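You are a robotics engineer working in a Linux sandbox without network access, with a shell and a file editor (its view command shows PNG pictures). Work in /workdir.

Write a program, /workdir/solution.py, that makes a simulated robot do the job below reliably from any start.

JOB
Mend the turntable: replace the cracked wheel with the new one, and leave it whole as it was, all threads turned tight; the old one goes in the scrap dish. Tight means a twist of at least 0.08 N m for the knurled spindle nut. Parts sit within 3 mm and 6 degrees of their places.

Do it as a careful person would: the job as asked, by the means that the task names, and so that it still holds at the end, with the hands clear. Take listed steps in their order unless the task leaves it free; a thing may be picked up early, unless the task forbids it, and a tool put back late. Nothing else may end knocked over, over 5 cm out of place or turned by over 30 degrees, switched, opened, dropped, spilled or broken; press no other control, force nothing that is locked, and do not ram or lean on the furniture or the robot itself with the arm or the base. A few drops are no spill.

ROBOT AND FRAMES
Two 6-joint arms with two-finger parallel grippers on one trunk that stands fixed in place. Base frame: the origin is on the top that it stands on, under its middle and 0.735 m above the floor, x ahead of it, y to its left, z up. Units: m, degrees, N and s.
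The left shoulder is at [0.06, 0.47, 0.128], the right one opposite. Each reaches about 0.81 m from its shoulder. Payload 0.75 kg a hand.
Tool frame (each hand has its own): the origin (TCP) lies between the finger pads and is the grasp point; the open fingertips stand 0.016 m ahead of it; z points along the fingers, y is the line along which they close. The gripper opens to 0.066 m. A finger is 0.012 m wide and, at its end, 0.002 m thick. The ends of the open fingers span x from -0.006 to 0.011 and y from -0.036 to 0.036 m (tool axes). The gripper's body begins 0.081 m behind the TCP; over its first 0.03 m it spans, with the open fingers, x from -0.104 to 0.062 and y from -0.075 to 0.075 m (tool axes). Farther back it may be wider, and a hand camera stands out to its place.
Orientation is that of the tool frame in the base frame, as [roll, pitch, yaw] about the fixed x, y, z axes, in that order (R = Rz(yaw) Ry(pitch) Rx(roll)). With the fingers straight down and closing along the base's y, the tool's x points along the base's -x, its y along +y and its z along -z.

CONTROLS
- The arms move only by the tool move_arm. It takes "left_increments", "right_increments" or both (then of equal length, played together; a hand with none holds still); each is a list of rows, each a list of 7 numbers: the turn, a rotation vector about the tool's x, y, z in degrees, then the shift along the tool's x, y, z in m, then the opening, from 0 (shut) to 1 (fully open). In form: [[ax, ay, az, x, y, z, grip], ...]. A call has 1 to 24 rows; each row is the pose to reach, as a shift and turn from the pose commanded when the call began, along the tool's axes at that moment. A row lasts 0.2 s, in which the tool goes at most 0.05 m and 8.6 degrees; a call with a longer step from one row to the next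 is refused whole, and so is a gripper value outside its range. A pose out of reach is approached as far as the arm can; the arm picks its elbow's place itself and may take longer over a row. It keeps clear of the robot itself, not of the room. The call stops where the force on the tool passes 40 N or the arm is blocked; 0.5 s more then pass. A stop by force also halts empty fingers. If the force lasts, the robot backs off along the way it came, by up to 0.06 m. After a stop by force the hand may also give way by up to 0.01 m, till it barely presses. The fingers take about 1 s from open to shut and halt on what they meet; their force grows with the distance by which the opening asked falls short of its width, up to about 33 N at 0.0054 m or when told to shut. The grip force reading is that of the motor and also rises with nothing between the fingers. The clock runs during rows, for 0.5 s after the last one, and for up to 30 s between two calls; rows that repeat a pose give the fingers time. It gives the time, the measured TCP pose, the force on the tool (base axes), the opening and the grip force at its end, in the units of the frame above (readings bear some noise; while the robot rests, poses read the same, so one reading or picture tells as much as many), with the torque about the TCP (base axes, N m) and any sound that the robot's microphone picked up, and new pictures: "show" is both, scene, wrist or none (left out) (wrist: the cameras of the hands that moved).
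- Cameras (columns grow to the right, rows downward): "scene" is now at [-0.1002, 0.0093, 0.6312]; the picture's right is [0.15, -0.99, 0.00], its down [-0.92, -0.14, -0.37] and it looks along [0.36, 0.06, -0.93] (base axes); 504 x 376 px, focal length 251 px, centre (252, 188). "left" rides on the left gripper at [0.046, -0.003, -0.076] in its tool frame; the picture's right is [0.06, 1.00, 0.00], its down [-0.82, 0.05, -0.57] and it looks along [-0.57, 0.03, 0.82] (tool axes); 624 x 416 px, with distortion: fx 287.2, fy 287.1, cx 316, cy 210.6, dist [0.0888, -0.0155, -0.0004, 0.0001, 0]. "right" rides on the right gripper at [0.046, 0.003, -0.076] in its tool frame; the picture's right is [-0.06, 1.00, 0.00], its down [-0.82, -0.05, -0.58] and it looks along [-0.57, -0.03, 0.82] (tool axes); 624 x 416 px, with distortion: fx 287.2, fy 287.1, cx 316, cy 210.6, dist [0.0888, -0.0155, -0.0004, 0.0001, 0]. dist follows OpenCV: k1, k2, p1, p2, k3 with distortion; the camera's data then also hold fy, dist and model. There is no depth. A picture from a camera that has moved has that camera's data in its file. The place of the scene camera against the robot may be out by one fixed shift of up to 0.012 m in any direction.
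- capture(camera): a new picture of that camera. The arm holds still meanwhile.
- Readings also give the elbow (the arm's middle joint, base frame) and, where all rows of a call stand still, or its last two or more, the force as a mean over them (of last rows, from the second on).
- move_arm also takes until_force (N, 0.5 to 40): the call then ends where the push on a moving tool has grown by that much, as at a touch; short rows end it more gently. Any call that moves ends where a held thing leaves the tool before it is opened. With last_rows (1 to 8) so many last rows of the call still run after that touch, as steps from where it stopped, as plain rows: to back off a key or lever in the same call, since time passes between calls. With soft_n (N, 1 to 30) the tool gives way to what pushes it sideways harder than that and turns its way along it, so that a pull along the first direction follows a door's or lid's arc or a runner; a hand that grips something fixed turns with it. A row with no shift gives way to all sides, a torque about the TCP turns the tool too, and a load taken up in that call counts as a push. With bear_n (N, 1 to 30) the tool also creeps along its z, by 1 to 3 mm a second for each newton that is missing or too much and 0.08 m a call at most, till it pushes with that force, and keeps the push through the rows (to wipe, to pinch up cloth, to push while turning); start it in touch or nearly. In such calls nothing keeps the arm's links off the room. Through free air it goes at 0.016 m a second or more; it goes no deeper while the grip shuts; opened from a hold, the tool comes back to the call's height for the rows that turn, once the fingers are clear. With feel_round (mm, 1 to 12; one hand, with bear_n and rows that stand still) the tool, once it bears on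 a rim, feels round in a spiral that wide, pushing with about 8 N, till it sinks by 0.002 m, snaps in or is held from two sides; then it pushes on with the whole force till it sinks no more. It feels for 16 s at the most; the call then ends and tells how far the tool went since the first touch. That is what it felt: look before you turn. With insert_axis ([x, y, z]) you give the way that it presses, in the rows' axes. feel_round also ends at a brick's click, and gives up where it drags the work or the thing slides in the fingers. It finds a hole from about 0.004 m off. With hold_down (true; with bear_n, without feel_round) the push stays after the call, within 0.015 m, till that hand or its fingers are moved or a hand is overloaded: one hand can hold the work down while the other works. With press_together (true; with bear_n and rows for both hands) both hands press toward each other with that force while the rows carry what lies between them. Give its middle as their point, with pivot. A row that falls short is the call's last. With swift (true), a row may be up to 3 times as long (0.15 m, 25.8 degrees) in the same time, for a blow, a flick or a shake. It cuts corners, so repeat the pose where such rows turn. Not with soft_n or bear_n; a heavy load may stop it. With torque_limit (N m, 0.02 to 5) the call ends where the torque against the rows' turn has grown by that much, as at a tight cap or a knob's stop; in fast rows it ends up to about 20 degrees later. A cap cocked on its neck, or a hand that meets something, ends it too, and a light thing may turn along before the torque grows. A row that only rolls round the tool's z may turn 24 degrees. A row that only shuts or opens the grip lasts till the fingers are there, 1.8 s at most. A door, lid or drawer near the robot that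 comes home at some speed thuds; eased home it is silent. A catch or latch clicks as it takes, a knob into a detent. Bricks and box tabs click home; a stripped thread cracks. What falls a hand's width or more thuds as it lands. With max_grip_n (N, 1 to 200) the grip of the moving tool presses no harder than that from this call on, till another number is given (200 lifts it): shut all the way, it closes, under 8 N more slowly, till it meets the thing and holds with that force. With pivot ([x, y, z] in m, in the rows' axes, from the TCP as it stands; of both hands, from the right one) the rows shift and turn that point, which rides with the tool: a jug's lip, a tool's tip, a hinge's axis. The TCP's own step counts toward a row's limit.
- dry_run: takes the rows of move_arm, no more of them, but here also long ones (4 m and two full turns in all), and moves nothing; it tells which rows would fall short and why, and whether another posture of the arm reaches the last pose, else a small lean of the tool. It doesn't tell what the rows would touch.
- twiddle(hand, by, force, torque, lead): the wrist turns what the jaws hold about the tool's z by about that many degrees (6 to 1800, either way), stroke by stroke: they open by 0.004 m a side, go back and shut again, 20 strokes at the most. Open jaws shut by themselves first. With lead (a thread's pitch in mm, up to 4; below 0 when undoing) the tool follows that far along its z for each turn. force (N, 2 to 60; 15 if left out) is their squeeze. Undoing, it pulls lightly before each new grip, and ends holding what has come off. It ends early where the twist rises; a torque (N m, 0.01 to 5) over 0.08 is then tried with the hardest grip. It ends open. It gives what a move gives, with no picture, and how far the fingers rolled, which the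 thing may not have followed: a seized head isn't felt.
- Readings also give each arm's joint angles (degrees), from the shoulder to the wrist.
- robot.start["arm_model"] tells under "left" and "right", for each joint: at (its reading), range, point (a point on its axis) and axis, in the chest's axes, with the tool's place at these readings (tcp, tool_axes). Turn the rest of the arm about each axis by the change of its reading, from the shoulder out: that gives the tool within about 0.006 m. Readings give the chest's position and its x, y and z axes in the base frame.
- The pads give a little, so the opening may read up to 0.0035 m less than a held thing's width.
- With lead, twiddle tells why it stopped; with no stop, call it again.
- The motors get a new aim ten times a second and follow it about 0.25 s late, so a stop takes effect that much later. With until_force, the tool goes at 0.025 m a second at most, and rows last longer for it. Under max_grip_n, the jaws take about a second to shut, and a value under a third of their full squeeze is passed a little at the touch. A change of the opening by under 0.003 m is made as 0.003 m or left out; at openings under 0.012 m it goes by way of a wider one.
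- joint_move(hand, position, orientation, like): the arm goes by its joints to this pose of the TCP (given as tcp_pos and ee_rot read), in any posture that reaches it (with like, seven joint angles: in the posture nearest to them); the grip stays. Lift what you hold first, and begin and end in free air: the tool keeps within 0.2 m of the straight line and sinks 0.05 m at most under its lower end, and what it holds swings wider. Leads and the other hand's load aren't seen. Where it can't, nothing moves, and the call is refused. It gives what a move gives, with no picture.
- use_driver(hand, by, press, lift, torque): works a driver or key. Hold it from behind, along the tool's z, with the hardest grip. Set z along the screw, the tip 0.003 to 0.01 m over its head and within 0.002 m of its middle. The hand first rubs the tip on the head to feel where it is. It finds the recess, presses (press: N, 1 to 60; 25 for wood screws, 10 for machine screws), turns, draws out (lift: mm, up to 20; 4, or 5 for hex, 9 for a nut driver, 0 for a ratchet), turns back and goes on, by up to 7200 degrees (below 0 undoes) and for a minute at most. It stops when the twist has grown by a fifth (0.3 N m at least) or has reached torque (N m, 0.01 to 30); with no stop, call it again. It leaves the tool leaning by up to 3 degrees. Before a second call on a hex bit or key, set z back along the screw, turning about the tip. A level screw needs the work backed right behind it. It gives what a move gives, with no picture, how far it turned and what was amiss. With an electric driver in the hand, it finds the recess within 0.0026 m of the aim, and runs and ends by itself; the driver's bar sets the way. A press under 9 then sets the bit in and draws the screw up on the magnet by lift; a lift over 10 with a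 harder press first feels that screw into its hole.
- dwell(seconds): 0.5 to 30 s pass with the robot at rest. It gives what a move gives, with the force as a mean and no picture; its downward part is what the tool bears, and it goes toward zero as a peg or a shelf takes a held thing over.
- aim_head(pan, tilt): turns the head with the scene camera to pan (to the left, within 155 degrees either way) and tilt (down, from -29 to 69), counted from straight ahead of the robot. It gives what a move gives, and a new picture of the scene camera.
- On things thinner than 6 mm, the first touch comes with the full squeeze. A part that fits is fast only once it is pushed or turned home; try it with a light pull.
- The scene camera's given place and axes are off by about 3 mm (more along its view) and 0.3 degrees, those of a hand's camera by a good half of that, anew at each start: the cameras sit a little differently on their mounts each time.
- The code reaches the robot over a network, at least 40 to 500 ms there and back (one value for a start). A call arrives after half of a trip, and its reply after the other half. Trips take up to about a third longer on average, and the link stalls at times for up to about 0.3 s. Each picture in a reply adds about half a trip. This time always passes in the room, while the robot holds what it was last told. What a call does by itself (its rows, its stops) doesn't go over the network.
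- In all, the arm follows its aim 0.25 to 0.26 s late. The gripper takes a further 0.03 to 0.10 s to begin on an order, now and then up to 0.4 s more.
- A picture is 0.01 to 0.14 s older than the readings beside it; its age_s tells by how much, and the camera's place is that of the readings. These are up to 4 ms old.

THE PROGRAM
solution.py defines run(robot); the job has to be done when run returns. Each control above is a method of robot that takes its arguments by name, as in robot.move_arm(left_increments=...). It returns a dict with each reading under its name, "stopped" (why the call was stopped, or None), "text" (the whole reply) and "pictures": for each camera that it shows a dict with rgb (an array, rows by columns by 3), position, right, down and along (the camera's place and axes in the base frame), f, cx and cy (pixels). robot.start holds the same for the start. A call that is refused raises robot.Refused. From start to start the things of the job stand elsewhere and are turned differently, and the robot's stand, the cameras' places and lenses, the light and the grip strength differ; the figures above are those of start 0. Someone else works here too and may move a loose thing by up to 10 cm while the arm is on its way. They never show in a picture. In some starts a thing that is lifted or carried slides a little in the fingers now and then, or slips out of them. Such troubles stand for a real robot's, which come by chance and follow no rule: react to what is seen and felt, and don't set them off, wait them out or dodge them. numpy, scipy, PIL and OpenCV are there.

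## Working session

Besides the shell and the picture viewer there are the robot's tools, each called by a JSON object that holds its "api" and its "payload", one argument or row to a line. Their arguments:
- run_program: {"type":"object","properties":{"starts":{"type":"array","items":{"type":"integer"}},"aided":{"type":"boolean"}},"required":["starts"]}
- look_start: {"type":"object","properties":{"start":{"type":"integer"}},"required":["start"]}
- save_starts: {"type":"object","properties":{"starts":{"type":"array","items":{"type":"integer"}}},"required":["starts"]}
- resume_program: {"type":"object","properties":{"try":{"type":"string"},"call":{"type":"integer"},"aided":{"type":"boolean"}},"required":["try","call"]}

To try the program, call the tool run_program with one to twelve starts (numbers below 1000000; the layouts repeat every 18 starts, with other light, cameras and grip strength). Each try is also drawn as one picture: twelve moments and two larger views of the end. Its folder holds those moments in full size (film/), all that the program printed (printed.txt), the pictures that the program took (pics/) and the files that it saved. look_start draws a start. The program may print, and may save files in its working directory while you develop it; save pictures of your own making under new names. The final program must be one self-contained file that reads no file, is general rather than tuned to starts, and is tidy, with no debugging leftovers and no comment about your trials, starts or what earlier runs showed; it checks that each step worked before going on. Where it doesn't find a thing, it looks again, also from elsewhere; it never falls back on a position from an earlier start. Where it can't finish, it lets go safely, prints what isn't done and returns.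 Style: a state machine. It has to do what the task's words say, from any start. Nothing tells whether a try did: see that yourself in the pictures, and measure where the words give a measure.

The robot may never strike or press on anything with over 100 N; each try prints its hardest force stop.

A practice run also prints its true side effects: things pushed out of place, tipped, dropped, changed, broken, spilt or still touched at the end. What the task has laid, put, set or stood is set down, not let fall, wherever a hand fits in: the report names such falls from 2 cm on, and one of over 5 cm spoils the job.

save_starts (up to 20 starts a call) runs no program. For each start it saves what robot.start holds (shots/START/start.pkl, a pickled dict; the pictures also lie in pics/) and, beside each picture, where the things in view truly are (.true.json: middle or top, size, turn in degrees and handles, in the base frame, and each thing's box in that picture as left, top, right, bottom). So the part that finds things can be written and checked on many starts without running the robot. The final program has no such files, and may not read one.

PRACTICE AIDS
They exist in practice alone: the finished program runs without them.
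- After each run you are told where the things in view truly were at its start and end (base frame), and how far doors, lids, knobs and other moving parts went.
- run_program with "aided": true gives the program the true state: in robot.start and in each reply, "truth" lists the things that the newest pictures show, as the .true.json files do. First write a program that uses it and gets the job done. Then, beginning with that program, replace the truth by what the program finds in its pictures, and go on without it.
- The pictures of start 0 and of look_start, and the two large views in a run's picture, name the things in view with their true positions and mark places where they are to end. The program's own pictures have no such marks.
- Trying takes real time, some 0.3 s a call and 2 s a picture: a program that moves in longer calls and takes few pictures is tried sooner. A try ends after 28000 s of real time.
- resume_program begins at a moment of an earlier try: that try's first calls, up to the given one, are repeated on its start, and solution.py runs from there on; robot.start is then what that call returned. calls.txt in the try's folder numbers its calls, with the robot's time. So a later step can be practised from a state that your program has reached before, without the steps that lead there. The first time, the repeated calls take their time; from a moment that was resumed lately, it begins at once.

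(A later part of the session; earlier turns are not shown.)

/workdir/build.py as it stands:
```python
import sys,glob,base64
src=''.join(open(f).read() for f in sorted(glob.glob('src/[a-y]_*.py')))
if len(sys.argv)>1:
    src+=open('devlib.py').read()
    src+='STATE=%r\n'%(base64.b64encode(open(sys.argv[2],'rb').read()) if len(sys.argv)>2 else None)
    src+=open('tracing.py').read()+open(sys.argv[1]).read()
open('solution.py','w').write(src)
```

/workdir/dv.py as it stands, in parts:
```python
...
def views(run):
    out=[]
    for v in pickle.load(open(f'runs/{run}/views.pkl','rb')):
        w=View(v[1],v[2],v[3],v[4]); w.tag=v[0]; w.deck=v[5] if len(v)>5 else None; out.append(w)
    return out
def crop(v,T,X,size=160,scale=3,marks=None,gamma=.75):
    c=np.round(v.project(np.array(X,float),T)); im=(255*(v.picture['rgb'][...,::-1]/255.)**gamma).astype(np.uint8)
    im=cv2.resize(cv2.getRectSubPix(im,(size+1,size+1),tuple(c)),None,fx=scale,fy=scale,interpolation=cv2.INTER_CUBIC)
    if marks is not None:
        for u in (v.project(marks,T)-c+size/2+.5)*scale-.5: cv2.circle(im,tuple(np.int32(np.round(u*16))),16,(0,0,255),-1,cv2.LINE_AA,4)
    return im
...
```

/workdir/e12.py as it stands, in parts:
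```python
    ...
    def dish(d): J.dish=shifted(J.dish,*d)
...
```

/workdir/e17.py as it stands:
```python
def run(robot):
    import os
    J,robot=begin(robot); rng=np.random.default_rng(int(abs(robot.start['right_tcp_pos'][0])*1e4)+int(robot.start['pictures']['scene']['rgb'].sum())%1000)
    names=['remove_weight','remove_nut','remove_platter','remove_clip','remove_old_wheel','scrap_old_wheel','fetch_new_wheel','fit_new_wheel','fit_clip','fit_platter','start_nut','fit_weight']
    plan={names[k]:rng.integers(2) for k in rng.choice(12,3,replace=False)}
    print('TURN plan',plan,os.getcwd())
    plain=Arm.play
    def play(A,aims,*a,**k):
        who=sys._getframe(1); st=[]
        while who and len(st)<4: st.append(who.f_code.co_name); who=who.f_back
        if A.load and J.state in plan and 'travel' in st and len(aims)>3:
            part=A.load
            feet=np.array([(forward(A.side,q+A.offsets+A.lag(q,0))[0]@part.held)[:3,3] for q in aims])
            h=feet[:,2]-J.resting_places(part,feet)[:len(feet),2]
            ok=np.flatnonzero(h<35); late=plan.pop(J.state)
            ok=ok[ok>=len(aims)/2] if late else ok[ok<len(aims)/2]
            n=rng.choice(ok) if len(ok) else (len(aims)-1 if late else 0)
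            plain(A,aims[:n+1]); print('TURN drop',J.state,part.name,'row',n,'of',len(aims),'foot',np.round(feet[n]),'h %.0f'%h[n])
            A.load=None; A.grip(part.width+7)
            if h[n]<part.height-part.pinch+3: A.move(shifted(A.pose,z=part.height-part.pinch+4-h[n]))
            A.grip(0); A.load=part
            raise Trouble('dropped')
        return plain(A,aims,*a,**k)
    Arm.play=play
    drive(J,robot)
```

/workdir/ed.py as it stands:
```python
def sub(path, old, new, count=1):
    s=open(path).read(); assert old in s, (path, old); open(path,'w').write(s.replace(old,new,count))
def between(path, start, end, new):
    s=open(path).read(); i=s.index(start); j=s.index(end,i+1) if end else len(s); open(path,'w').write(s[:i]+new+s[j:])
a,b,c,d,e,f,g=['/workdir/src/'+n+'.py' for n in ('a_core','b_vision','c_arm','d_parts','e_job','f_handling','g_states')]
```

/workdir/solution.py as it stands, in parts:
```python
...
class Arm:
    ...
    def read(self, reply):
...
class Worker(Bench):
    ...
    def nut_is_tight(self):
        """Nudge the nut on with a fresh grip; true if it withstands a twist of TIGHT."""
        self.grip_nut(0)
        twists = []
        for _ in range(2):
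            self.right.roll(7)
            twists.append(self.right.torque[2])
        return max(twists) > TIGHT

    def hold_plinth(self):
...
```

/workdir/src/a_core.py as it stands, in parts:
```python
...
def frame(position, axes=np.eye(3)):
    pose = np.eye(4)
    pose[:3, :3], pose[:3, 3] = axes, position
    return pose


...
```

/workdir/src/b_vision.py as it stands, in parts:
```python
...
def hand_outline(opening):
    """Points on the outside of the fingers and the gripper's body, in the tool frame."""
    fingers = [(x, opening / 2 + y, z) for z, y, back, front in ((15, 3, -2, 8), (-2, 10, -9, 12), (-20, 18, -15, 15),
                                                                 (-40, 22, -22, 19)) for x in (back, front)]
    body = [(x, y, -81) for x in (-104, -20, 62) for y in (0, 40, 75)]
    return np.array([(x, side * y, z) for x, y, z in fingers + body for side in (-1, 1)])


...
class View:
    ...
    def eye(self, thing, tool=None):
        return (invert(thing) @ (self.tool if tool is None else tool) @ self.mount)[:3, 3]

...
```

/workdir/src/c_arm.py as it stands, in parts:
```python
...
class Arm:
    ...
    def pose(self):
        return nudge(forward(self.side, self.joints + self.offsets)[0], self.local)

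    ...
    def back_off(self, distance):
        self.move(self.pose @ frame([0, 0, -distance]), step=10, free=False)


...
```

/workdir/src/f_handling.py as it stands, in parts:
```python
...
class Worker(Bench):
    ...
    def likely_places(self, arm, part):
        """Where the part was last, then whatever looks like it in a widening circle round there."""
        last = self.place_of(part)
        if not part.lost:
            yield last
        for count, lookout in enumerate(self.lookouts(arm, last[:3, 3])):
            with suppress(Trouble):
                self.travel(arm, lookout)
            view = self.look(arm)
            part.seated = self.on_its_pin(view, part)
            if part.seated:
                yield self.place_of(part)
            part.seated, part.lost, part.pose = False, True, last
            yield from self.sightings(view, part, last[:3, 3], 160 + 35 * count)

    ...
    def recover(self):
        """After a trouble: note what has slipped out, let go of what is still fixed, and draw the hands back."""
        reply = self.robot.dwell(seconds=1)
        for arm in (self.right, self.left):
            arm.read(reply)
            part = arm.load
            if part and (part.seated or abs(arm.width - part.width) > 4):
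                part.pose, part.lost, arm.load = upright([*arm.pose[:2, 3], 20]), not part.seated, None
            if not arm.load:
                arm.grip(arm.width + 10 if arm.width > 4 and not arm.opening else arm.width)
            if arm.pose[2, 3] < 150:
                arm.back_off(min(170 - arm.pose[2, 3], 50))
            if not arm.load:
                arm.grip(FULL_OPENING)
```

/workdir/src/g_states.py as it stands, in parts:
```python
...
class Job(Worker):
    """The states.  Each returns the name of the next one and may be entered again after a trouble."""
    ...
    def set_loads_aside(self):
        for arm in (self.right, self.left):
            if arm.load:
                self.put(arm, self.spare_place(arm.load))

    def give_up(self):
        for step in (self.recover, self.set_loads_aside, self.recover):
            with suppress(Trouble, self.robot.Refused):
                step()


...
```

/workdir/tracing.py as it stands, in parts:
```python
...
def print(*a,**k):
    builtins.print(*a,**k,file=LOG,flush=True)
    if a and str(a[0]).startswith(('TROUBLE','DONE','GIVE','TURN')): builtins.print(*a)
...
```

{"api": "run_program", "payload": {
  "starts": [582,583,584,585,586,587,588,589,590,591,592,593]
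}}

```text
start 582: the program ran to its end; ended at 957 s after 677 calls; force stops 1, the hardest at 43 N; side effects: turntable clip is still touched; picture: runs/053_start582/film.png
truly, at the start (base frame, m): turntable middle [0.175, -0.192, 0.054], turned 91.0 degrees; new wheel middle [0.251, 0.159, 0.017], turned 103.0 degrees; platter middle [0.176, -0.227, 0.08], turned 91.0 degrees; record weight middle [0.176, -0.227, 0.117], turned 91.0 degrees; turntable scrap top [0.002, 0.167, 0.004], turned 104.0 degrees; spares tray middle [0.209, 0.185, 0.006], turned 103.0 degrees
truly, at the end (base frame, m): turntable middle [0.159, -0.193, 0.054], turned 92.0 degrees; new wheel middle [0.205, -0.189, 0.064], turned 104.0 degrees; platter middle [0.275, -0.468, 0.02], turned 90.0 degrees; record weight middle [0.008, -0.283, 0.017], turned 83.0 degrees; axle clip middle [0.204, -0.19, 0.09], turned -179.0 degrees; knurled spindle nut middle [0.002, -0.197, 0.006], turned -145.0 degrees; cracked wheel middle [-0.003, 0.164, 0.009], turned 132.0 degrees; turntable scrap top [0.002, 0.165, 0.004], turned 104.0 degrees; spares tray middle [0.209, 0.185, 0.006], turned 103.0 degrees; scrap dish middle [0.002, 0.165, 0.011], turned 104.0 degrees; turntable leaflet middle [-0.196, -0.086, 0.133], turned 94.0 degrees
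TURN plan {'fit_weight': np.int64(1), 'remove_clip': np.int64(0), 'remove_weight': np.int64(0)} /workdir/runs/053_start582
TURN drop remove_weight record weight row 0 of 30 foot [ 176. -224.  136.] h 24
TROUBLE #28 remove_weight dropped
TURN drop remove_clip axle clip row 0 of 27 foot [ 219. -190.   98.] h 30
TROUBLE #172 remove_clip dropped
TROUBLE #212 remove_clip the right arm was stopped in row 3 (right hand): the force on the tool passed its limit at 43 N (the readings are from after the s
TROUBLE #268 remove_clip the axle clip does not sit well in the fingers
TROUBLE #456 fit_clip the axle clip does not go on
TROUBLE #507 fit_clip the axle clip does not go on
TROUBLE #532 fit_clip the axle clip does not sit well in the fingers
TROUBLE #590 fit_clip the axle clip does not go on
TROUBLE #677 fit_clip the axle clip does not go on
GIVE UP

start 583: the program ran to its end; ended at 732 s after 494 calls; force stops 0; side effects: none; picture: runs/053_start583/film.png
truly, at the start (base frame, m): turntable middle [0.197, -0.076, 0.054], turned 90.0 degrees; new wheel middle [0.236, 0.196, 0.017], turned 80.0 degrees; platter middle [0.197, -0.111, 0.08], turned 90.0 degrees; record weight middle [0.197, -0.111, 0.117], turned 90.0 degrees; turntable scrap top [0.038, 0.183, 0.004], turned 86.0 degrees; spares tray middle [0.207, 0.237, 0.006], turned 80.0 degrees; scrap dish middle [0.038, 0.183, 0.011], turned 86.0 degrees
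truly, at the end (base frame, m): turntable middle [0.196, -0.08, 0.054], turned 89.0 degrees; new wheel middle [0.243, -0.078, 0.064], turned 76.0 degrees; platter middle [0.195, -0.115, 0.08], turned 89.0 degrees; record weight middle [0.195, -0.116, 0.117], turned 97.0 degrees; axle clip middle [0.243, -0.078, 0.074], turned 13.0 degrees; knurled spindle nut middle [0.195, -0.115, 0.106], turned -33.0 degrees; cracked wheel middle [0.037, 0.187, 0.009], turned 90.0 degrees; turntable scrap top [0.038, 0.183, 0.004], turned 86.0 degrees; spares tray middle [0.207, 0.237, 0.006], turned 80.0 degrees; scrap dish middle [0.038, 0.183, 0.011], turned 86.0 degrees
TURN plan {'fit_platter': np.int64(0), 'remove_weight': np.int64(0), 'fit_new_wheel': np.int64(0)} /workdir/runs/053_start583
TURN drop remove_weight record weight row 2 of 38 foot [ 186. -115.  134.] h 22
TROUBLE #31 remove_weight dropped
TURN drop fit_new_wheel new wheel row 0 of 17 foot [193. -37.  80.] h 28
TROUBLE #272 fit_new_wheel dropped
TURN drop fit_platter platter row 0 of 49 foot [ 275. -473.   23.] h 23
TROUBLE #360 fit_platter dropped
DONE

start 584: the program ran to its end; ended at 731 s after 461 calls; force stops 0; side effects: none; picture: runs/053_start584/film.png
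truly, at the start (base frame, m): turntable middle [0.197, -0.088, 0.054], turned 93.0 degrees; new wheel middle [0.227, 0.156, 0.017], turned 90.0 degrees; platter middle [0.198, -0.123, 0.08], turned 93.0 degrees; record weight middle [0.198, -0.123, 0.117], turned 93.0 degrees; turntable scrap top [0.034, 0.197, 0.004], turned 93.0 degrees; spares tray middle [0.192, 0.191, 0.006], turned 90.0 degrees; scrap dish middle [0.034, 0.197, 0.011], turned 93.0 degrees
truly, at the end (base frame, m): turntable middle [0.195, -0.092, 0.054], turned 92.0 degrees; new wheel middle [0.242, -0.087, 0.064], turned 89.0 degrees; platter middle [0.197, -0.126, 0.08], turned 92.0 degrees; record weight middle [0.196, -0.126, 0.117], turned 93.0 degrees; axle clip middle [0.242, -0.088, 0.074], turned 15.0 degrees; knurled spindle nut middle [0.197, -0.127, 0.106], turned -40.0 degrees; cracked wheel middle [0.035, 0.2, 0.009], turned 92.0 degrees; turntable scrap top [0.034, 0.196, 0.004], turned 93.0 degrees; spares tray middle [0.192, 0.191, 0.006], turned 90.0 degrees; scrap dish middle [0.034, 0.196, 0.011], turned 93.0 degrees
TURN plan {'fetch_new_wheel': np.int64(0), 'remove_old_wheel': np.int64(1), 'scrap_old_wheel': np.int64(0)} /workdir/runs/053_start584
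TURN drop remove_old_wheel cracked wheel row 13 of 17 foot [189. -52.  82.] h 30
TROUBLE #166 remove_old_wheel dropped
TURN drop scrap_old_wheel cracked wheel row 0 of 34 foot [192. -55.  84.] h 32
TROUBLE #215 scrap_old_wheel dropped
TURN drop fetch_new_wheel new wheel row 0 of 35 foot [233. 148.  40.] h 40
TROUBLE #258 fetch_new_wheel dropped
DONE

start 585: the program ran to its end; ended at 732 s after 476 calls; force stops 0; side effects: none; picture: runs/053_start585/film.png
truly, at the start (base frame, m): turntable middle [0.18, -0.11, 0.054], turned 88.0 degrees; new wheel middle [0.238, 0.19, 0.017], turned 86.0 degrees; platter middle [0.179, -0.145, 0.08], turned 88.0 degrees; record weight middle [0.179, -0.145, 0.117], turned 88.0 degrees; turntable scrap top [0.036, 0.183, 0.004], turned 102.0 degrees; spares tray middle [0.205, 0.228, 0.006], turned 86.0 degrees; scrap dish middle [0.036, 0.183, 0.011], turned 102.0 degrees
truly, at the end (base frame, m): turntable middle [0.179, -0.112, 0.054], turned 88.0 degrees; new wheel middle [0.226, -0.112, 0.064], turned 87.0 degrees; platter middle [0.178, -0.147, 0.08], turned 87.0 degrees; record weight middle [0.178, -0.145, 0.117], turned 89.0 degrees; axle clip middle [0.226, -0.112, 0.074], turned -71.0 degrees; knurled spindle nut middle [0.178, -0.147, 0.106], turned -38.0 degrees; cracked wheel middle [0.036, 0.183, 0.009], turned 87.0 degrees; turntable scrap top [0.036, 0.181, 0.004], turned 102.0 degrees; spares tray middle [0.205, 0.228, 0.006], turned 86.0 degrees; scrap dish middle [0.036, 0.181, 0.011], turned 102.0 degrees
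TURN plan {'scrap_old_wheel': np.int64(0), 'fit_platter': np.int64(0), 'fit_clip': np.int64(1)} /workdir/runs/053_start585
TURN drop scrap_old_wheel cracked wheel row 0 of 38 foot [177. -74.  86.] h 34
TROUBLE #195 scrap_old_wheel dropped
TURN drop fit_clip axle clip row 19 of 20 foot [ 227. -114.   74.] h 6
TROUBLE #286 fit_clip dropped
TURN drop fit_platter platter row 0 of 46 foot [ 268. -470.   20.] h 20
TROUBLE #337 fit_platter dropped
DONE

start 586: the program ran to its end; ended at 716 s after 463 calls; force stops 0; side effects: none; picture: runs/053_start586/film.png
truly, at the start (base frame, m): turntable middle [0.236, -0.084, 0.054], turned 84.0 degrees; new wheel middle [0.242, 0.166, 0.017], turned 84.0 degrees; platter middle [0.232, -0.119, 0.08], turned 84.0 degrees; record weight middle [0.232, -0.119, 0.117], turned 84.0 degrees; turntable scrap top [0.018, 0.18, 0.004], turned 105.0 degrees; spares tray middle [0.211, 0.205, 0.006], turned 84.0 degrees; scrap dish middle [0.018, 0.18, 0.011], turned 105.0 degrees
truly, at the end (base frame, m): turntable middle [0.234, -0.088, 0.054], turned 84.0 degrees; new wheel middle [0.28, -0.091, 0.064], turned 84.0 degrees; platter middle [0.23, -0.123, 0.08], turned 83.0 degrees; record weight middle [0.229, -0.124, 0.117], turned 83.0 degrees; axle clip middle [0.28, -0.091, 0.074], turned 6.0 degrees; knurled spindle nut middle [0.23, -0.123, 0.106], turned -44.0 degrees; cracked wheel middle [0.013, 0.18, 0.009], turned 84.0 degrees; turntable scrap top [0.015, 0.18, 0.004], turned 105.0 degrees; spares tray middle [0.211, 0.205, 0.006], turned 84.0 degrees; scrap dish middle [0.015, 0.18, 0.011], turned 105.0 degrees
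TURN plan {'fit_platter': np.int64(0), 'scrap_old_wheel': np.int64(0), 'fit_clip': np.int64(0)} /workdir/runs/053_start586
TURN drop scrap_old_wheel cracked wheel row 0 of 40 foot [239. -46.  84.] h 32
TROUBLE #193 scrap_old_wheel dropped
TURN drop fit_clip axle clip row 0 of 19 foot [ 233. -164.   78.] h 26
TROUBLE #287 fit_clip dropped
TURN drop fit_platter platter row 0 of 48 foot [ 275. -473.   23.] h 23
TROUBLE #332 fit_platter dropped
DONE

start 587: the program ran to its end; ended at 386 s after 248 calls; force stops 0; side effects: turntable worn was dropped, not set down; picture: runs/053_start587/film.png
truly, at the start (base frame, m): turntable middle [0.206, -0.117, 0.054], turned 102.0 degrees; new wheel middle [0.242, 0.143, 0.017], turned 94.0 degrees; platter middle [0.214, -0.152, 0.08], turned 102.0 degrees; record weight middle [0.214, -0.152, 0.117], turned 102.0 degrees; turntable scrap top [0.033, 0.161, 0.004], turned 87.0 degrees; spares tray middle [0.205, 0.176, 0.006], turned 94.0 degrees; scrap dish middle [0.033, 0.161, 0.011], turned 87.0 degrees
truly, at the end (base frame, m): turntable middle [0.205, -0.119, 0.054], turned 102.0 degrees; new wheel middle [0.242, 0.143, 0.017], turned 94.0 degrees; platter middle [0.268, -0.474, 0.02], turned 102.0 degrees; record weight middle [0.003, -0.281, 0.017], turned 102.0 degrees; axle clip middle [0.222, -0.203, 0.057], turned 27.0 degrees; knurled spindle nut middle [-0.002, -0.197, 0.006], turned -124.0 degrees; cracked wheel middle [0.023, 0.208, 0.024], turned 104.0 degrees; turntable scrap top [0.033, 0.16, 0.004], turned 87.0 degrees; scrap dish middle [0.033, 0.16, 0.011], turned 87.0 degrees; spares tray middle [0.205, 0.176, 0.006], turned 94.0 degrees; turntable leaflet middle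 [-0.19, -0.072, 0.133], turned 85.0 degrees
TURN plan {'scrap_old_wheel': np.int64(1), 'fetch_new_wheel': np.int64(1), 'remove_weight': np.int64(0)} /workdir/runs/053_start587
TURN drop remove_weight record weight row 0 of 37 foot [ 211. -145.  133.] h 20
TROUBLE #28 remove_weight dropped
TURN drop scrap_old_wheel cracked wheel row 39 of 40 foot [ 24. 214. 193.] h 193
TROUBLE #218 scrap_old_wheel dropped
TROUBLE #233 scrap_old_wheel the left arm cannot go that way
TROUBLE #238 scrap_old_wheel the left arm cannot go that way
TROUBLE #243 scrap_old_wheel the left arm cannot go that way
TROUBLE #248 scrap_old_wheel the left arm cannot go that way
GIVE UP

start 588: the program ran to its end; ended at 796 s after 494 calls; force stops 0; side effects: none; picture: runs/053_start588/film.png
truly, at the start (base frame, m): turntable middle [0.206, -0.15, 0.054], turned 76.0 degrees; new wheel middle [0.262, 0.154, 0.017], turned 95.0 degrees; platter middle [0.198, -0.184, 0.08], turned 76.0 degrees; record weight middle [0.198, -0.184, 0.117], turned 76.0 degrees; turntable scrap top [0.013, 0.187, 0.004], turned 79.0 degrees; spares tray middle [0.224, 0.186, 0.006], turned 95.0 degrees
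truly, at the end (base frame, m): turntable middle [0.206, -0.152, 0.054], turned 76.0 degrees; new wheel middle [0.251, -0.162, 0.064], turned 94.0 degrees; platter middle [0.197, -0.186, 0.08], turned 76.0 degrees; record weight middle [0.198, -0.187, 0.117], turned 76.0 degrees; cracked wheel middle [0.009, 0.189, 0.009], turned 77.0 degrees; turntable scrap top [0.011, 0.185, 0.004], turned 79.0 degrees; spares tray middle [0.224, 0.186, 0.006], turned 95.0 degrees; scrap dish middle [0.011, 0.185, 0.011], turned 79.0 degrees
TURN plan {'remove_clip': np.int64(0), 'fit_platter': np.int64(1), 'remove_old_wheel': np.int64(1)} /workdir/runs/053_start588
TURN drop remove_clip axle clip row 0 of 27 foot [ 253. -157.   99.] h 31
TROUBLE #159 remove_clip dropped
TURN drop remove_old_wheel cracked wheel row 16 of 17 foot [ 208. -111.   56.] h 4
TROUBLE #215 remove_old_wheel dropped
TURN drop fit_platter platter row 41 of 42 foot [ 195. -188.   87.] h 35
TROUBLE #354 fit_platter dropped
DONE

start 589: the program ran to its end; ended at 779 s after 455 calls; force stops 0; side effects: none; picture: runs/053_start589/film.png
truly, at the start (base frame, m): turntable middle [0.191, -0.13, 0.054], turned 89.0 degrees; new wheel middle [0.237, 0.153, 0.017], turned 84.0 degrees; platter middle [0.19, -0.165, 0.08], turned 89.0 degrees; record weight middle [0.19, -0.165, 0.117], turned 89.0 degrees; turntable scrap top [0.025, 0.216, 0.004], turned 67.0 degrees; spares tray middle [0.206, 0.192, 0.006], turned 84.0 degrees; scrap dish middle [0.025, 0.216, 0.011], turned 67.0 degrees
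truly, at the end (base frame, m): turntable middle [0.189, -0.133, 0.054], turned 88.0 degrees; new wheel middle [0.236, -0.133, 0.064], turned 85.0 degrees; platter middle [0.188, -0.168, 0.08], turned 88.0 degrees; record weight middle [0.188, -0.168, 0.117], turned 88.0 degrees; axle clip middle [0.236, -0.133, 0.074], turned 9.0 degrees; cracked wheel middle [0.022, 0.212, 0.009], turned 88.0 degrees; turntable scrap top [0.025, 0.215, 0.004], turned 67.0 degrees; spares tray middle [0.206, 0.192, 0.006], turned 84.0 degrees; scrap dish middle [0.025, 0.215, 0.011], turned 67.0 degrees
TURN plan {'remove_clip': np.int64(1), 'fit_platter': np.int64(0), 'remove_nut': np.int64(0)} /workdir/runs/053_start589
TURN drop remove_nut spindle nut row 1 of 7 foot [ 192. -166.  122.] h 21
TROUBLE #87 remove_nut dropped
TURN drop remove_clip axle clip row 24 of 27 foot [ 185. -218.   75.] h 23
TROUBLE #167 remove_clip dropped
TURN drop fit_platter platter row 1 of 44 foot [ 276. -471.   31.] h 31
TROUBLE #321 fit_platter dropped
DONE

start 590: the program ran to its end; ended at 841 s after 494 calls; force stops 0; side effects: none; picture: runs/053_start590/film.png
truly, at the start (base frame, m): turntable middle [0.188, -0.086, 0.054], turned 90.0 degrees; new wheel middle [0.246, 0.147, 0.017], turned 84.0 degrees; platter middle [0.188, -0.121, 0.08], turned 90.0 degrees; record weight middle [0.188, -0.121, 0.117], turned 90.0 degrees; turntable scrap top [0.002, 0.136, 0.004], turned 89.0 degrees; spares tray middle [0.215, 0.186, 0.006], turned 84.0 degrees; scrap dish middle [0.002, 0.136, 0.011], turned 89.0 degrees
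truly, at the end (base frame, m): turntable middle [0.187, -0.088, 0.054], turned 89.0 degrees; new wheel middle [0.233, -0.086, 0.064], turned 63.0 degrees; platter middle [0.186, -0.123, 0.08], turned 90.0 degrees; record weight middle [0.186, -0.122, 0.117], turned 84.0 degrees; axle clip middle [0.234, -0.087, 0.074], turned 14.0 degrees; knurled spindle nut middle [0.187, -0.123, 0.106], turned 145.0 degrees; cracked wheel middle [0.0, 0.139, 0.009], turned 179.0 degrees; turntable scrap top [0.002, 0.136, 0.004], turned 89.0 degrees; spares tray middle [0.215, 0.186, 0.006], turned 84.0 degrees; scrap dish middle [0.002, 0.136, 0.011], turned 89.0 degrees
TURN plan {'remove_nut': np.int64(0), 'fit_weight': np.int64(0), 'fit_new_wheel': np.int64(1)} /workdir/runs/053_start590
TURN drop remove_nut spindle nut row 0 of 7 foot [ 186. -115.  124.] h 24
TROUBLE #101 remove_nut dropped
TURN drop fit_new_wheel new wheel row 15 of 17 foot [237. -86.  82.] h 30
TROUBLE #279 fit_new_wheel dropped
TURN drop fit_weight record weight row 0 of 36 foot [   2. -272.   21.] h 21
TROUBLE #459 fit_weight dropped
DONE

start 591: the program ran to its end; ended at 732 s after 518 calls; force stops 0; side effects: none; picture: runs/053_start591/film.png
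truly, at the start (base frame, m): turntable middle [0.208, -0.082, 0.054], turned 89.0 degrees; new wheel middle [0.242, 0.226, 0.017], turned 81.0 degrees; platter middle [0.207, -0.117, 0.08], turned 89.0 degrees; record weight middle [0.207, -0.117, 0.117], turned 89.0 degrees; turntable scrap top [0.025, 0.224, 0.004], turned 103.0 degrees; spares tray middle [0.213, 0.267, 0.006], turned 81.0 degrees; scrap dish middle [0.025, 0.224, 0.011], turned 103.0 degrees
truly, at the end (base frame, m): turntable middle [0.207, -0.084, 0.054], turned 88.0 degrees; new wheel middle [0.253, -0.084, 0.064], turned 79.0 degrees; platter middle [0.205, -0.12, 0.08], turned 88.0 degrees; record weight middle [0.205, -0.119, 0.117], turned 89.0 degrees; axle clip middle [0.253, -0.084, 0.074], turned 7.0 degrees; knurled spindle nut middle [0.206, -0.119, 0.106], turned -36.0 degrees; cracked wheel middle [0.022, 0.224, 0.009], turned 87.0 degrees; turntable scrap top [0.025, 0.223, 0.004], turned 103.0 degrees; spares tray middle [0.213, 0.266, 0.006], turned 81.0 degrees; scrap dish middle [0.025, 0.223, 0.011], turned 103.0 degrees
TURN plan {'scrap_old_wheel': np.int64(0), 'remove_old_wheel': np.int64(1), 'remove_clip': np.int64(0)} /workdir/runs/053_start591
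TURN drop remove_clip axle clip row 0 of 27 foot [250. -79. 104.] h 36
TROUBLE #163 remove_clip dropped
TURN drop remove_old_wheel cracked wheel row 15 of 17 foot [194. -44.  61.] h 9
TROUBLE #229 remove_old_wheel dropped
TURN drop scrap_old_wheel cracked wheel row 0 of 36 foot [197. -48.  85.] h 33
TROUBLE #270 scrap_old_wheel dropped
DONE

start 592: the program ran to its end; ended at 695 s after 487 calls; force stops 0; side effects: none; picture: runs/053_start592/film.png
truly, at the start (base frame, m): turntable middle [0.212, -0.131, 0.054], turned 100.0 degrees; new wheel middle [0.239, 0.138, 0.017], turned 72.0 degrees; platter middle [0.218, -0.166, 0.08], turned 100.0 degrees; record weight middle [0.218, -0.166, 0.117], turned 100.0 degrees; turntable scrap top [0.019, 0.185, 0.004], turned 92.0 degrees; spares tray middle [0.217, 0.183, 0.006], turned 72.0 degrees
truly, at the end (base frame, m): turntable middle [0.21, -0.137, 0.054], turned 99.0 degrees; new wheel middle [0.256, -0.127, 0.064], turned 71.0 degrees; platter middle [0.215, -0.171, 0.08], turned 99.0 degrees; record weight middle [0.215, -0.17, 0.117], turned 100.0 degrees; axle clip middle [0.256, -0.127, 0.074], turned -59.0 degrees; cracked wheel middle [0.022, 0.187, 0.009], turned 98.0 degrees; turntable scrap top [0.023, 0.185, 0.004], turned 91.0 degrees; spares tray middle [0.217, 0.183, 0.006], turned 72.0 degrees; scrap dish middle [0.023, 0.185, 0.011], turned 91.0 degrees
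TURN plan {'fit_clip': np.int64(1), 'remove_nut': np.int64(1), 'remove_weight': np.int64(1)} /workdir/runs/053_start592
TURN drop remove_weight record weight row 33 of 36 foot [   0. -284.   24.] h 24
TROUBLE #27 remove_weight dropped
TURN drop remove_nut spindle nut row 3 of 6 foot [ 214. -172.  121.] h 21
TROUBLE #114 remove_nut dropped
TROUBLE #136 remove_nut the fingers missed the nut
TURN drop fit_clip axle clip row 18 of 20 foot [ 258. -128.   81.] h 13
TROUBLE #321 fit_clip dropped
DONE

start 593: the program ran to its end; ended at 729 s after 502 calls; force stops 0; side effects: none; picture: runs/053_start593/film.png
truly, at the start (base frame, m): turntable middle [0.207, -0.165, 0.054], turned 104.0 degrees; new wheel middle [0.239, 0.166, 0.017], turned 95.0 degrees; platter middle [0.216, -0.199, 0.08], turned 104.0 degrees; record weight middle [0.216, -0.199, 0.117], turned 104.0 degrees; turntable scrap top [0.022, 0.199, 0.004], turned 108.0 degrees; spares tray middle [0.201, 0.198, 0.006], turned 95.0 degrees
truly, at the end (base frame, m): turntable middle [0.206, -0.168, 0.054], turned 103.0 degrees; new wheel middle [0.25, -0.156, 0.064], turned 94.0 degrees; platter middle [0.214, -0.203, 0.08], turned 103.0 degrees; record weight middle [0.214, -0.202, 0.117], turned 110.0 degrees; cracked wheel middle [0.019, 0.198, 0.009], turned 103.0 degrees; turntable scrap top [0.025, 0.2, 0.004], turned 108.0 degrees; spares tray middle [0.201, 0.198, 0.006], turned 95.0 degrees; scrap dish middle [0.025, 0.2, 0.011], turned 108.0 degrees
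TURN plan {'remove_clip': np.int64(1), 'remove_platter': np.int64(0), 'scrap_old_wheel': np.int64(0)} /workdir/runs/053_start593
TROUBLE #100 remove_nut the right arm was stopped in row 8 (right hand): the held thing left the tool; the commanded pose is now the measured one
TURN drop remove_platter platter row 0 of 39 foot [ 207. -198.  108.] h 56
TROUBLE #139 remove_platter dropped
TURN drop remove_clip axle clip row 24 of 27 foot [ 216. -252.   76.] h 24
TROUBLE #198 remove_clip dropped
TURN drop scrap_old_wheel cracked wheel row 0 of 47 foot [ 184. -133.   90.] h 38
TROUBLE #264 scrap_old_wheel dropped
DONE
```

```bash
cd /workdir && sed -n '/TURN drop remove_clip/,/== remove_old_wheel/p' runs/053_start582/log.txt | cut -c1-170 | head -90; echo ======; sed -n '/TURN drop scrap_old/,$p' runs/053_start587/log.txt | cut -c1-200 | head -50
```

```text
TURN drop remove_clip axle clip row 0 of 27 foot [ 219. -190.   98.] h 30
TROUBLE #172 remove_clip dropped
== remove_clip 274s stash 178
  #180 v34 r 0.89 [-0.1 -0.7  1.1  0.3  0.  -0. ] deck [ 169.7 -229.9]
     spot axle clip 0.11 0.27 None
     askew 1.11 [ 237. -165.   50.] tilt 27
  #182 v35 r 0.79 [-1.4  0.3  0.1 -0.   0.  -0. ] deck [ 169.3 -230. ]
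     askew 1.06 [ 243. -169.   52.] tilt 63
     spot axle clip 0.67 0.43 ([242.7, -168.5, 52.0], [61.9, -73.0, 52.0]) TILT 63
  #184 v36 r 0.80 [-0.2  0.9  0.4  0.1 -0.3  0.1] deck [ 168.4 -230.3]
     askew 0.72 [ 239. -171.   51.] tilt 11
     spot axle clip 0.63 0.37 None
  #187 v37 r 1.00 [-0.4 -0.3 -0.6 -0.1  0.2 -0.2] deck [ 168.3 -230. ]
     askew 0.78 [273. -93.  -3.] tilt 56
     spot axle clip 0.46 0.47 None
  #189 v38 r 0.92 [ 0.3 -0.8 -0.2 -0.3 -0.   0. ] deck [ 168.  -230.1]
     spot axle clip 0.11 0.20 None
     askew 1.17 [ 234. -168.   54.] tilt 13
  #191 v39 r 0.77 [-0.7  0.2  0.1  0.   0.  -0.1] deck [ 168.  -230.3]
     askew 0.67 [ 240. -168.   54.] tilt 35
     spot axle clip 0.67 0.27 None
  #193 v40 r 1.00 [ 0.4 -0.3 -0.1 -0.  -0.1  0.1] deck [ 167.9 -230.4]
     askew 0.72 [112. -91.  49.] tilt 13
     spot axle clip 0.50 0.43 None
  #195 v41 r 0.85 [-0.7  0.5  0.4  0.2  0.1 -0.2] deck [ 168.1 -230.7]
     spot axle clip 0.11 0.20 None
     askew 0.94 [ 237. -168.   50.] tilt 1
  #197 v42 r 0.80 [ 0.1 -0.   0.  -0.1 -0.   0.1] deck [ 168.1 -230.7]
     askew 0.61 [ 236. -168.   54.] tilt 15
     spot axle clip 0.69 0.30 None
  #200 v43 r 0.96 [ 0.6 -0.7 -0.6 -0.  -0.2  0.1] deck [ 167.9 -230.8]
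     spot axle clip 0.13 0.23 None
     askew 0.78 [ 237. -168.   52.] tilt 6
  #203 v44 r 0.77 [-0.7  0.   0.2  0.   0.  -0.1] deck [ 167.9 -230.9]
     spot axle clip 0.70 0.37 ([236.2, -169.0, 51.8], [62.4, -67.9, 51.8])
  #206 v45 r 0.80 [ 0.  -0.1 -0.2 -0.1  0.   0. ] deck [ 167.9 -230.9]
     askew 0.78 [ 238. -170.   57.] tilt 24
     spot axle clip 0.68 0.30 None
  #208 v46 r 0.90 [ 0.  -0.1  0.2  0.1  0.3  0.1] deck [ 168. -231.]
     spot axle clip 0.11 0.00 None
     askew 1.17 [ 234. -169.   52.] tilt 10
  #210 v47 r 0.81 [ 0.1 -0.1 -0.1 -0.  -0.   0. ] deck [ 168. -231.]
     spot axle clip 0.72 0.43 ([236.6, -168.2, 52.0], [63.3, -68.2, 52.0])
#212 362s      TROUBLE r p [ 234.61 -167.49   82.41] yaw 89.9 z [0.06 0.63] w 34.3 F [1.5 1.6 4.4] Tz 0.07
TROUBLE #212 remove_clip the right arm was stopped in row 3 (right hand): the force on the tool passed its limit at 43 N (the readings are from after the s
== remove_clip 370s stash 218
  #220 v48 r 0.81 [-0.1  0.4  0.5  0.1 -0.   0. ] deck [ 168. -231.]
     askew 0.78 [ 239. -166.   49.] tilt 31
     spot axle clip 0.69 0.47 None
  #222 v49 r 0.89 [ 0.2 -0.4 -0.3 -0.1  0.1  0. ] deck [ 168.  -230.9]
     spot axle clip 0.13 0.00 None
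     askew 1.22 [ 234. -169.   51.] tilt 10
  #224 v50 r 0.88 [-0.2 -0.1 -0.2 -0.  -0.  -0. ] deck [ 168. -231.]
     askew 0.89 [ 238. -170.   55.] tilt 42
     spot axle clip 0.67 0.40 None
  #226 v51 r 0.96 [ 0.3 -0.1  0.5 -0.1 -0.1 -0. ] deck [ 168. -231.]
     spot axle clip 0.13 0.30 None
     askew 0.67 [ 235. -168.   54.] tilt 12
  #228 v52 r 0.79 [-0.1  0.1 -0.5  0.   0.1 -0.1] deck [ 168. -231.]
     askew 0.78 [ 239. -170.   56.] tilt 34
     spot axle clip 0.68 0.43 None
  #230 v53 r 0.88 [ 0.  -0.1 -0.1 -0.  -0.   0.1] deck [ 168. -231.]
     askew 0.89 [112. -90.  51.] tilt 28
     spot axle clip 0.60 0.47 None
  #232 v54 r 0.94 [-0.9  0.8  0.9 -0.   0.  -0.1] deck [ 167.7 -231.3]
     spot axle clip 0.12 0.00 None
     askew 1.00 [ 235. -170.   50.] tilt 11
  #234 v55 r 0.84 [ 0.6 -0.4 -0.4 -0.1 -0.1  0. ] deck [ 167.8 -231.3]
     askew 1.00 [ 235. -165.   52.] tilt 34
     spot axle clip 0.68 0.53 ([235.3, -164.6, 52.2], [67.2, -67.0, 52.2]) TILT 34
  #236 v56 r 0.90 [ 0.2 -0.2 -0.3 -0.  -0.1 -0. ] deck [ 167.9 -231.3]
     askew 1.00 [ 237. -169.   56.] tilt 24
     spot axle clip 0.66 0.43 ([237.4, -169.1, 55.7], [62.7, -69.1, 55.7]) TILT 24
  #239 v57 r 0.00/0.91 [-0.   0.  -0.3  0.   0.  -0. ] deck [ 154.5 -228.7]
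     askew 0.56 [ 226. -171.   53.] tilt 30
     spot axle clip 0.52 0.30 None
  #242 v58 r 0.90 [-0.2 -0.4 -0.3 -0.1  0.  -0.1] deck [ 154.3 -228.1]
     askew 0.83 [ 92. -87.  45.] tilt 22
     spot axle clip 0.67 0.47 None
  #246 v59 r 0.95 [0.3 0.4 0.3 0.2 0.  0. ] deck [ 153.8 -228.1]
     spot axle clip 0.12 0.43 None
     askew 0.89 [ 221. -169.   51.] tilt 6
  #249 v60 r 1.00 [-0.8 -0.4  0.4  0.1  0.1 -0.1] deck [ 154.1 -228.1]
     spot axle clip 0.72 0.40 ([224.5, -166.8, 51.8], [59.7, -71.8, 51.8])
  #252 v61 r 0.96 [ 0.   0.  -0.2  0.1  0.1  0.1] deck [ 154.  -228.1]
     askew 0.94 [ 228. -167.   51.] tilt 32
     spot axle clip 0.66 0.47 None
  #254 v62 r 0.92 [ 0.  -0.6  0.2 -0.   0.1  0. ] deck [ 154. -228.]
     spot axle clip 0.13 0.27 None
     askew 1.11 [ 221. -168.   52.] tilt 5
======
TURN drop scrap_old_wheel cracked wheel row 39 of 40 foot [ 24. 214. 193.] h 193
     SOUND #217 ['heard: thud'] Fz 7
TROUBLE #218 scrap_old_wheel dropped
== scrap_old_wheel 332s stash 223
  #225 v40 l
     spot cracked wheel 0.00 0.00 None
     askew 1.39 [ 23. 211.  24.] tilt 52
  #227 v41 l
     askew 1.35 [ 22. 210.  22.] tilt 52
     spot cracked wheel 0.47 0.34 ([21.7, 210.4, 21.6], [394.7, 112.5, 21.6]) TILT 52
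#233 371s      TROUBLE l p [ 21.78 198.17  34.56] yaw -92.2 z [ 1.33 33.16] w 61.6 F [ 0.  -2.3 -7.1] Tz 0.04
TROUBLE #233 scrap_old_wheel the left arm cannot go that way
#238 376s      TROUBLE l p [ 22.03 187.41  57.82] yaw -92.3 z [ 1.68 33.72] w 61.6 F [  2.5  19.3 -11.9] Tz -0.02
TROUBLE #238 scrap_old_wheel the left arm cannot go that way
#243 381s      TROUBLE l p [ 21.93 187.22  58.02] yaw -92.2 z [ 1.62 33.72] w 61.6 F [  1.2  16.6 -10.2] Tz 0.01
TROUBLE #243 scrap_old_wheel the left arm cannot go that way
#248 386s      TROUBLE l p [ 21.93 187.12  58.11] yaw -92.2 z [ 1.62 33.72] w 61.6 F [  2.4  14.7 -10.6] Tz 0.02
TROUBLE #248 scrap_old_wheel the left arm cannot go that way
GIVE UP
```

```bash
cd /workdir && cat mont.py; cat > t61.py <<'E'
from dv import *
V=views('053_start582')
ims=[crop(V[i],np.eye(4),[236,-168,57],100,3) for i in (35,39,44,47)]
W=views('053_start588')
k=[i for i,v in enumerate(W) if v.tag=='fit_clip']
ims+=[crop(W[k[0]],W[k[0]].deck,[-50,0,57],100,3)]
k=[i for i,v in enumerate(V) if v.tag=='fit_clip']
ims+=[crop(V[k[0]],V[k[0]].deck,[-50,0,57],100,3)]
cv2.imwrite('o.png',np.vstack([np.hstack(ims[:3]),np.hstack(ims[3:])]))
E
python3 t61.py
```

```text
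import sys,cv2,numpy as np
def mont(files,out,cols=3,scale=1):
    ims=[cv2.imread(f) if isinstance(f,str) else f for f in files]
    ims=[cv2.resize(i,None,fx=scale,fy=scale,interpolation=cv2.INTER_CUBIC if scale>1 else cv2.INTER_AREA) for i in ims]
    h=max(i.shape[0] for i in ims);w=max(i.shape[1] for i in ims)
    rows=(len(ims)+cols-1)//cols
    M=np.zeros((rows*h,cols*w,3),np.uint8)
    for k,i in enumerate(ims):
        M[k//cols*h:k//cols*h+i.shape[0],k%cols*w:k%cols*w+i.shape[1]]=i
    cv2.imwrite(out,M)
if __name__=='__main__':
    mont(sys.argv[4:],sys.argv[1],int(sys.argv[2]),float(sys.argv[3]))
```

View /workdir/o.png

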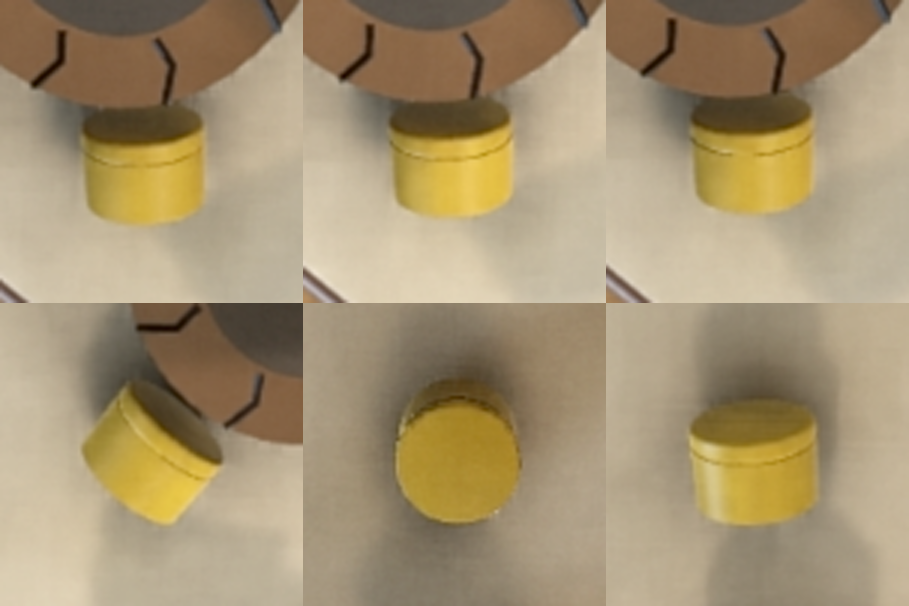

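```bash
cd /workdir && for r in runs/048_* runs/051_* runs/053_*; do n=$(grep -c 'spot.*None' $r/log.txt); t=$(grep -c '^TROUBLE' $r/log.txt); echo -n "$(basename $r):$n/$t "; done; echo; python3 - <<'E'
from ed import *
sub(b,'''    """Points on the outside of the fingers and the gripper's body, in the tool frame."""''','''    """Points on the outside of the fingers, the gripper's body and the wrist, in the tool frame."""''')
sub(b,'''    return np.array([(x, side * y, z) for x, y, z in fingers + body for side in (-1, 1)])''','''    wrist = [(x, y, -200) for x in (-45, 45) for y in (0, 45)]
    return np.array([(x, side * y, z) for x, y, z in fingers + body + wrist for side in (-1, 1)])''')
sub(f,'''                arm.back_off(min(170 - arm.pose[2, 3], 50))
''','''                with suppress(Trouble):
                    arm.back_off(min(170 - arm.pose[2, 3], 50))
''')
between(g,'def run(robot):',None,'''def run(robot):
    job = Job(robot)
    state, steps, troubles = "survey_table", 0, 0
    while state and steps < 50 and troubles < 7:
        steps += 1
        try:
            if troubles:
                job.recover()
            if troubles in (2, 4):
                job.set_loads_aside()
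            state, troubles = getattr(job, state)(), 0
        except (Trouble, robot.Refused) as trouble:
            print(f"{state}: {trouble}")
            troubles += 1
    if state:
        job.give_up()
        print(f"Not done: {state.replace('_', ' ')} and the steps after it.")
    else:
        print("Done: the new wheel is in, the nut is tight and the cracked wheel lies in the scrap dish.")
''')
E
grep -B3 -A6 'spot.*None' runs/051_start581/log.txt runs/051_start580/log.txt | cut -c1-170 | head -50
```

```text
048_start540:0/0 048_start541:0/0 048_start542:1/1 048_start543:0/0 048_start544:2/0 048_start545:0/0 048_start546:42/5 048_start547:0/0 048_start548:0/0 048_start549:0/0 048_start550:0/0 048_start551:0/1 051_start570:0/0 051_start571:2/0 051_start572:0/0 051_start573:0/0 051_start574:3/2 051_start575:0/5 051_start576:0/2 051_start577:0/0 051_start578:0/0 051_start579:0/0 051_start580:0/0 051_start581:0/0 053_start582:25/9 053_start583:6/3 053_start584:3/3 053_start585:2/3 053_start586:3/3 053_start587:1/6 053_start588:1/3 053_start589:2/3 053_start590:2/3 053_start591:2/3 053_start592:2/4 053_start593:2/4 
```

```bash
cd /workdir && grep -h -B4 -A7 'spot.*None' runs/051_start571/log.txt | cut -c1-170 | head -40; echo; grep -h -B4 -A7 'spot.*None' runs/048_start544/log.txt | cut -c1-170 | head -40; grep -h -B8 -A12 '^TROUBLE' runs/048_start551/log.txt | cut -c1-170
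```

```text
     rise 0.69 0.82 0.83
 [-54 -0.02] [-2 -0.02] [-2 -0.14] [3 0.26] [7 0.51]== fit_weight 572s stash 370
  #372 v72 r TRIM [ 0.04 -1.06  0.38 -0.53 -0.01 -0.44]
     askew 0.57 [ -17. -262.   36.] tilt 43
     spot record weight 0.33 0.00 None
  #374 v73 r TRIM [ 0.17 -1.07  0.36 -0.84 -0.03 -0.65]
     spot record weight 0.00 0.00 None
  #376 v74 r TRIM [ 0.15 -1.06  0.35 -0.75 -0.   -0.65]
     spot record weight 0.81 0.82 ([-4.2, -184.8, -2.2], [-27.6, 193.1, -2.2])
     width 28.8 #379 yaw 87 lean 1 grip 33.2
  #382 v75 r
     load record weight 0.79 [-0.4 -0.1  0.4  0.1  0.1] at [ 3.4 -0.1 37.2]
  #385 v76 r 1.00 [ 0.1 -0.2 -0.4 -0.1  0.1 -0.1] deck [ 189.6 -166.8]
     load record weight 0.79 [ 0.2  0.  -0.6  0.1 -0. ] at [ 3.7 -0.1 36.6]

  #297 v58 r 0.93 [-0.2 -0.2  0.2  0.  -0.3  0. ] deck [ 188.2 -133.8]
     spot platter 0.99 0.99 ([188.2, -133.8, 60.4], [0.0, -0.0, 60.4])
== start_nut 445s stash 297
  #299 v59 r
     spot spindle nut 0.12 0.00 None
  #301 v60 r
     spot spindle nut 0.00 0.00 None
  #303 v61 r
     spot spindle nut 0.60 0.82 ([44.3, -135.0, 0.9], [-5.3, 143.8, 0.9])
     width 20.5 #307 yaw 29 lean 0 grip 32.7
  #310 v62 r
     load spindle nut 0.62 [ 0.3 -0.2 -0.2  0.   0. ] at [ 1.  -0.2 18.3]
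  #314 v63 r 0.86 [ 0.2  0.5 -0.3 -0.1 -0.1  0. ] deck [ 188.1 -134.2]
     load spindle nut 0.71 [ 0.4  0.  -0.7 -0.  -0.1] at [ 1.4 -0.2 17.6]
     load spindle nut 0.67 [ 0.2  0.  -0.3  0.  -0. ] at [-0.1 -0.1 17.3]
     on #298 [0.   0.   7.66] [ -5.5 -11.7  -3.3]
     lowered 1.5 [ 5.   7.8 15.1]
  #301 v61 r 0.95 [-0.1  0.2 -0.4  0.4 -0.   0. ] deck [ 215.2 -152.5]
  #303 v62 r 0.53 [ 0.5  0.8 -0.7  0.2 -0.1  0.2] deck [ 215.2 -152.5]
== tighten_nut 450s stash 304
  #305 v63 r 0.56 [ 0.6  0.9 -0.5  0.2 -0.   0.2] deck [ 215.2 -152.5]
     rise 5.00 0.65 0.32
TROUBLE #305 tighten_nut the nut is not seen on the spindle
== tighten_nut 457s stash 311
  #314 v64 r 0.89 [ 1.1  1.1  0.4 -0.3  0.2  0.4] deck [ 214.5 -153.2]
     spot spindle nut 0.93 0.95 ([214.6, -152.7, 105.7], [0.5, -0.2, 105.7])
  #316 v65 r 0.93 [ 0.1 -0.1 -0.1  0.  -0.  -0. ] deck [ 214.4 -153.2]
     rise 5.93 0.94 0.95
 [-149 -0.02] [151 0.11]  #322 v66 r 0.92 [-0.1  0.4 -0.4  0.3 -0.1  0. ] deck [ 214.6 -153.7]
     rise 4.46 0.76 0.81
 [-150 0.01] [150 0.06]  #327 v67 r 0.92 [-0.   0.1  0.2  0.  -0.1 -0. ] deck [ 214.7 -153.7]
     rise 3.52 0.75 0.84
 [-150 0.01] [150 0.07]  #336 v68 r 0.94 [ 0.1 -0.   0.3 -0.1 -0.   0. ] deck [ 214.6 -153.7]
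     rise 2.88 0.74 0.82
 [-149 -0.01] [150 0.05]  #341 v69 r 0.94 [-0.  -0.1 -0.4  0.   0.   0. ] deck [ 214.6 -153.6]
```

```bash
cd /workdir && python3 - <<'E'
from ed import *
sub(f,'''            twists.append(self.right.torque[2])
''','''            twists.append(self.right.torque[2])
        print(f"The spindle nut withstands a twist of {max(twists):.2f} N m.")
''')
E
python3 build.py && python3 - <<'E'
import ast,re,collections
s=open('/workdir/solution.py').read(); t=ast.parse(s)
words=collections.Counter(re.findall(r'[A-Za-z_]\w*',re.sub(r'""".*?"""','',s,flags=re.S)))
for n in ast.walk(t):
    names=[]
    if isinstance(n,(ast.FunctionDef,ast.ClassDef)): names=[n.name]
    if isinstance(n,ast.Name) and isinstance(n.ctx,ast.Store): names=[n.id]
    if isinstance(n,ast.Attribute) and isinstance(n.ctx,ast.Store): names=[n.attr]
    for k in names:
        if words[k]<2: print('unused',k)
    if isinstance(n,ast.FunctionDef):
        loads={m.id for m in ast.walk(n) if isinstance(m,ast.Name) and isinstance(m.ctx,ast.Load)}
        st={m.id for m in ast.walk(n) if isinstance(m,ast.Name) and isinstance(m.ctx,ast.Store)}|{a.arg for a in n.args.args}
        if st-loads-{'_','self'}: print(n.name,st-loads-{'_','self'})
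print(len(s.splitlines()),max(map(len,s.splitlines())),[w for w in('open(','pickle','truth','print(') for _ in range(s.count(w))])
E
python3 -c "import solution"; grep -n '#' solution.py
```

```text
unused run
1415 119 ['print(', 'print(', 'print(', 'print(']
14:# ---------------------------------------------------------------- poses
75:# ---------------------------------------------------------------- kinematics
114:# ---------------------------------------------------------------- seeing
116:# What changes across an edge.  The tints are blurred, so they serve to tell things apart, not to measure.
188:# Corners of a finger in the tool frame, with y counted from its gripping face.
373:# ---------------------------------------------------------------- moving
594:# ---------------------------------------------------------------- the things
654:# ---------------------------------------------------------------- finding
844:# ---------------------------------------------------------------- handling
1204:# ---------------------------------------------------------------- the job
```

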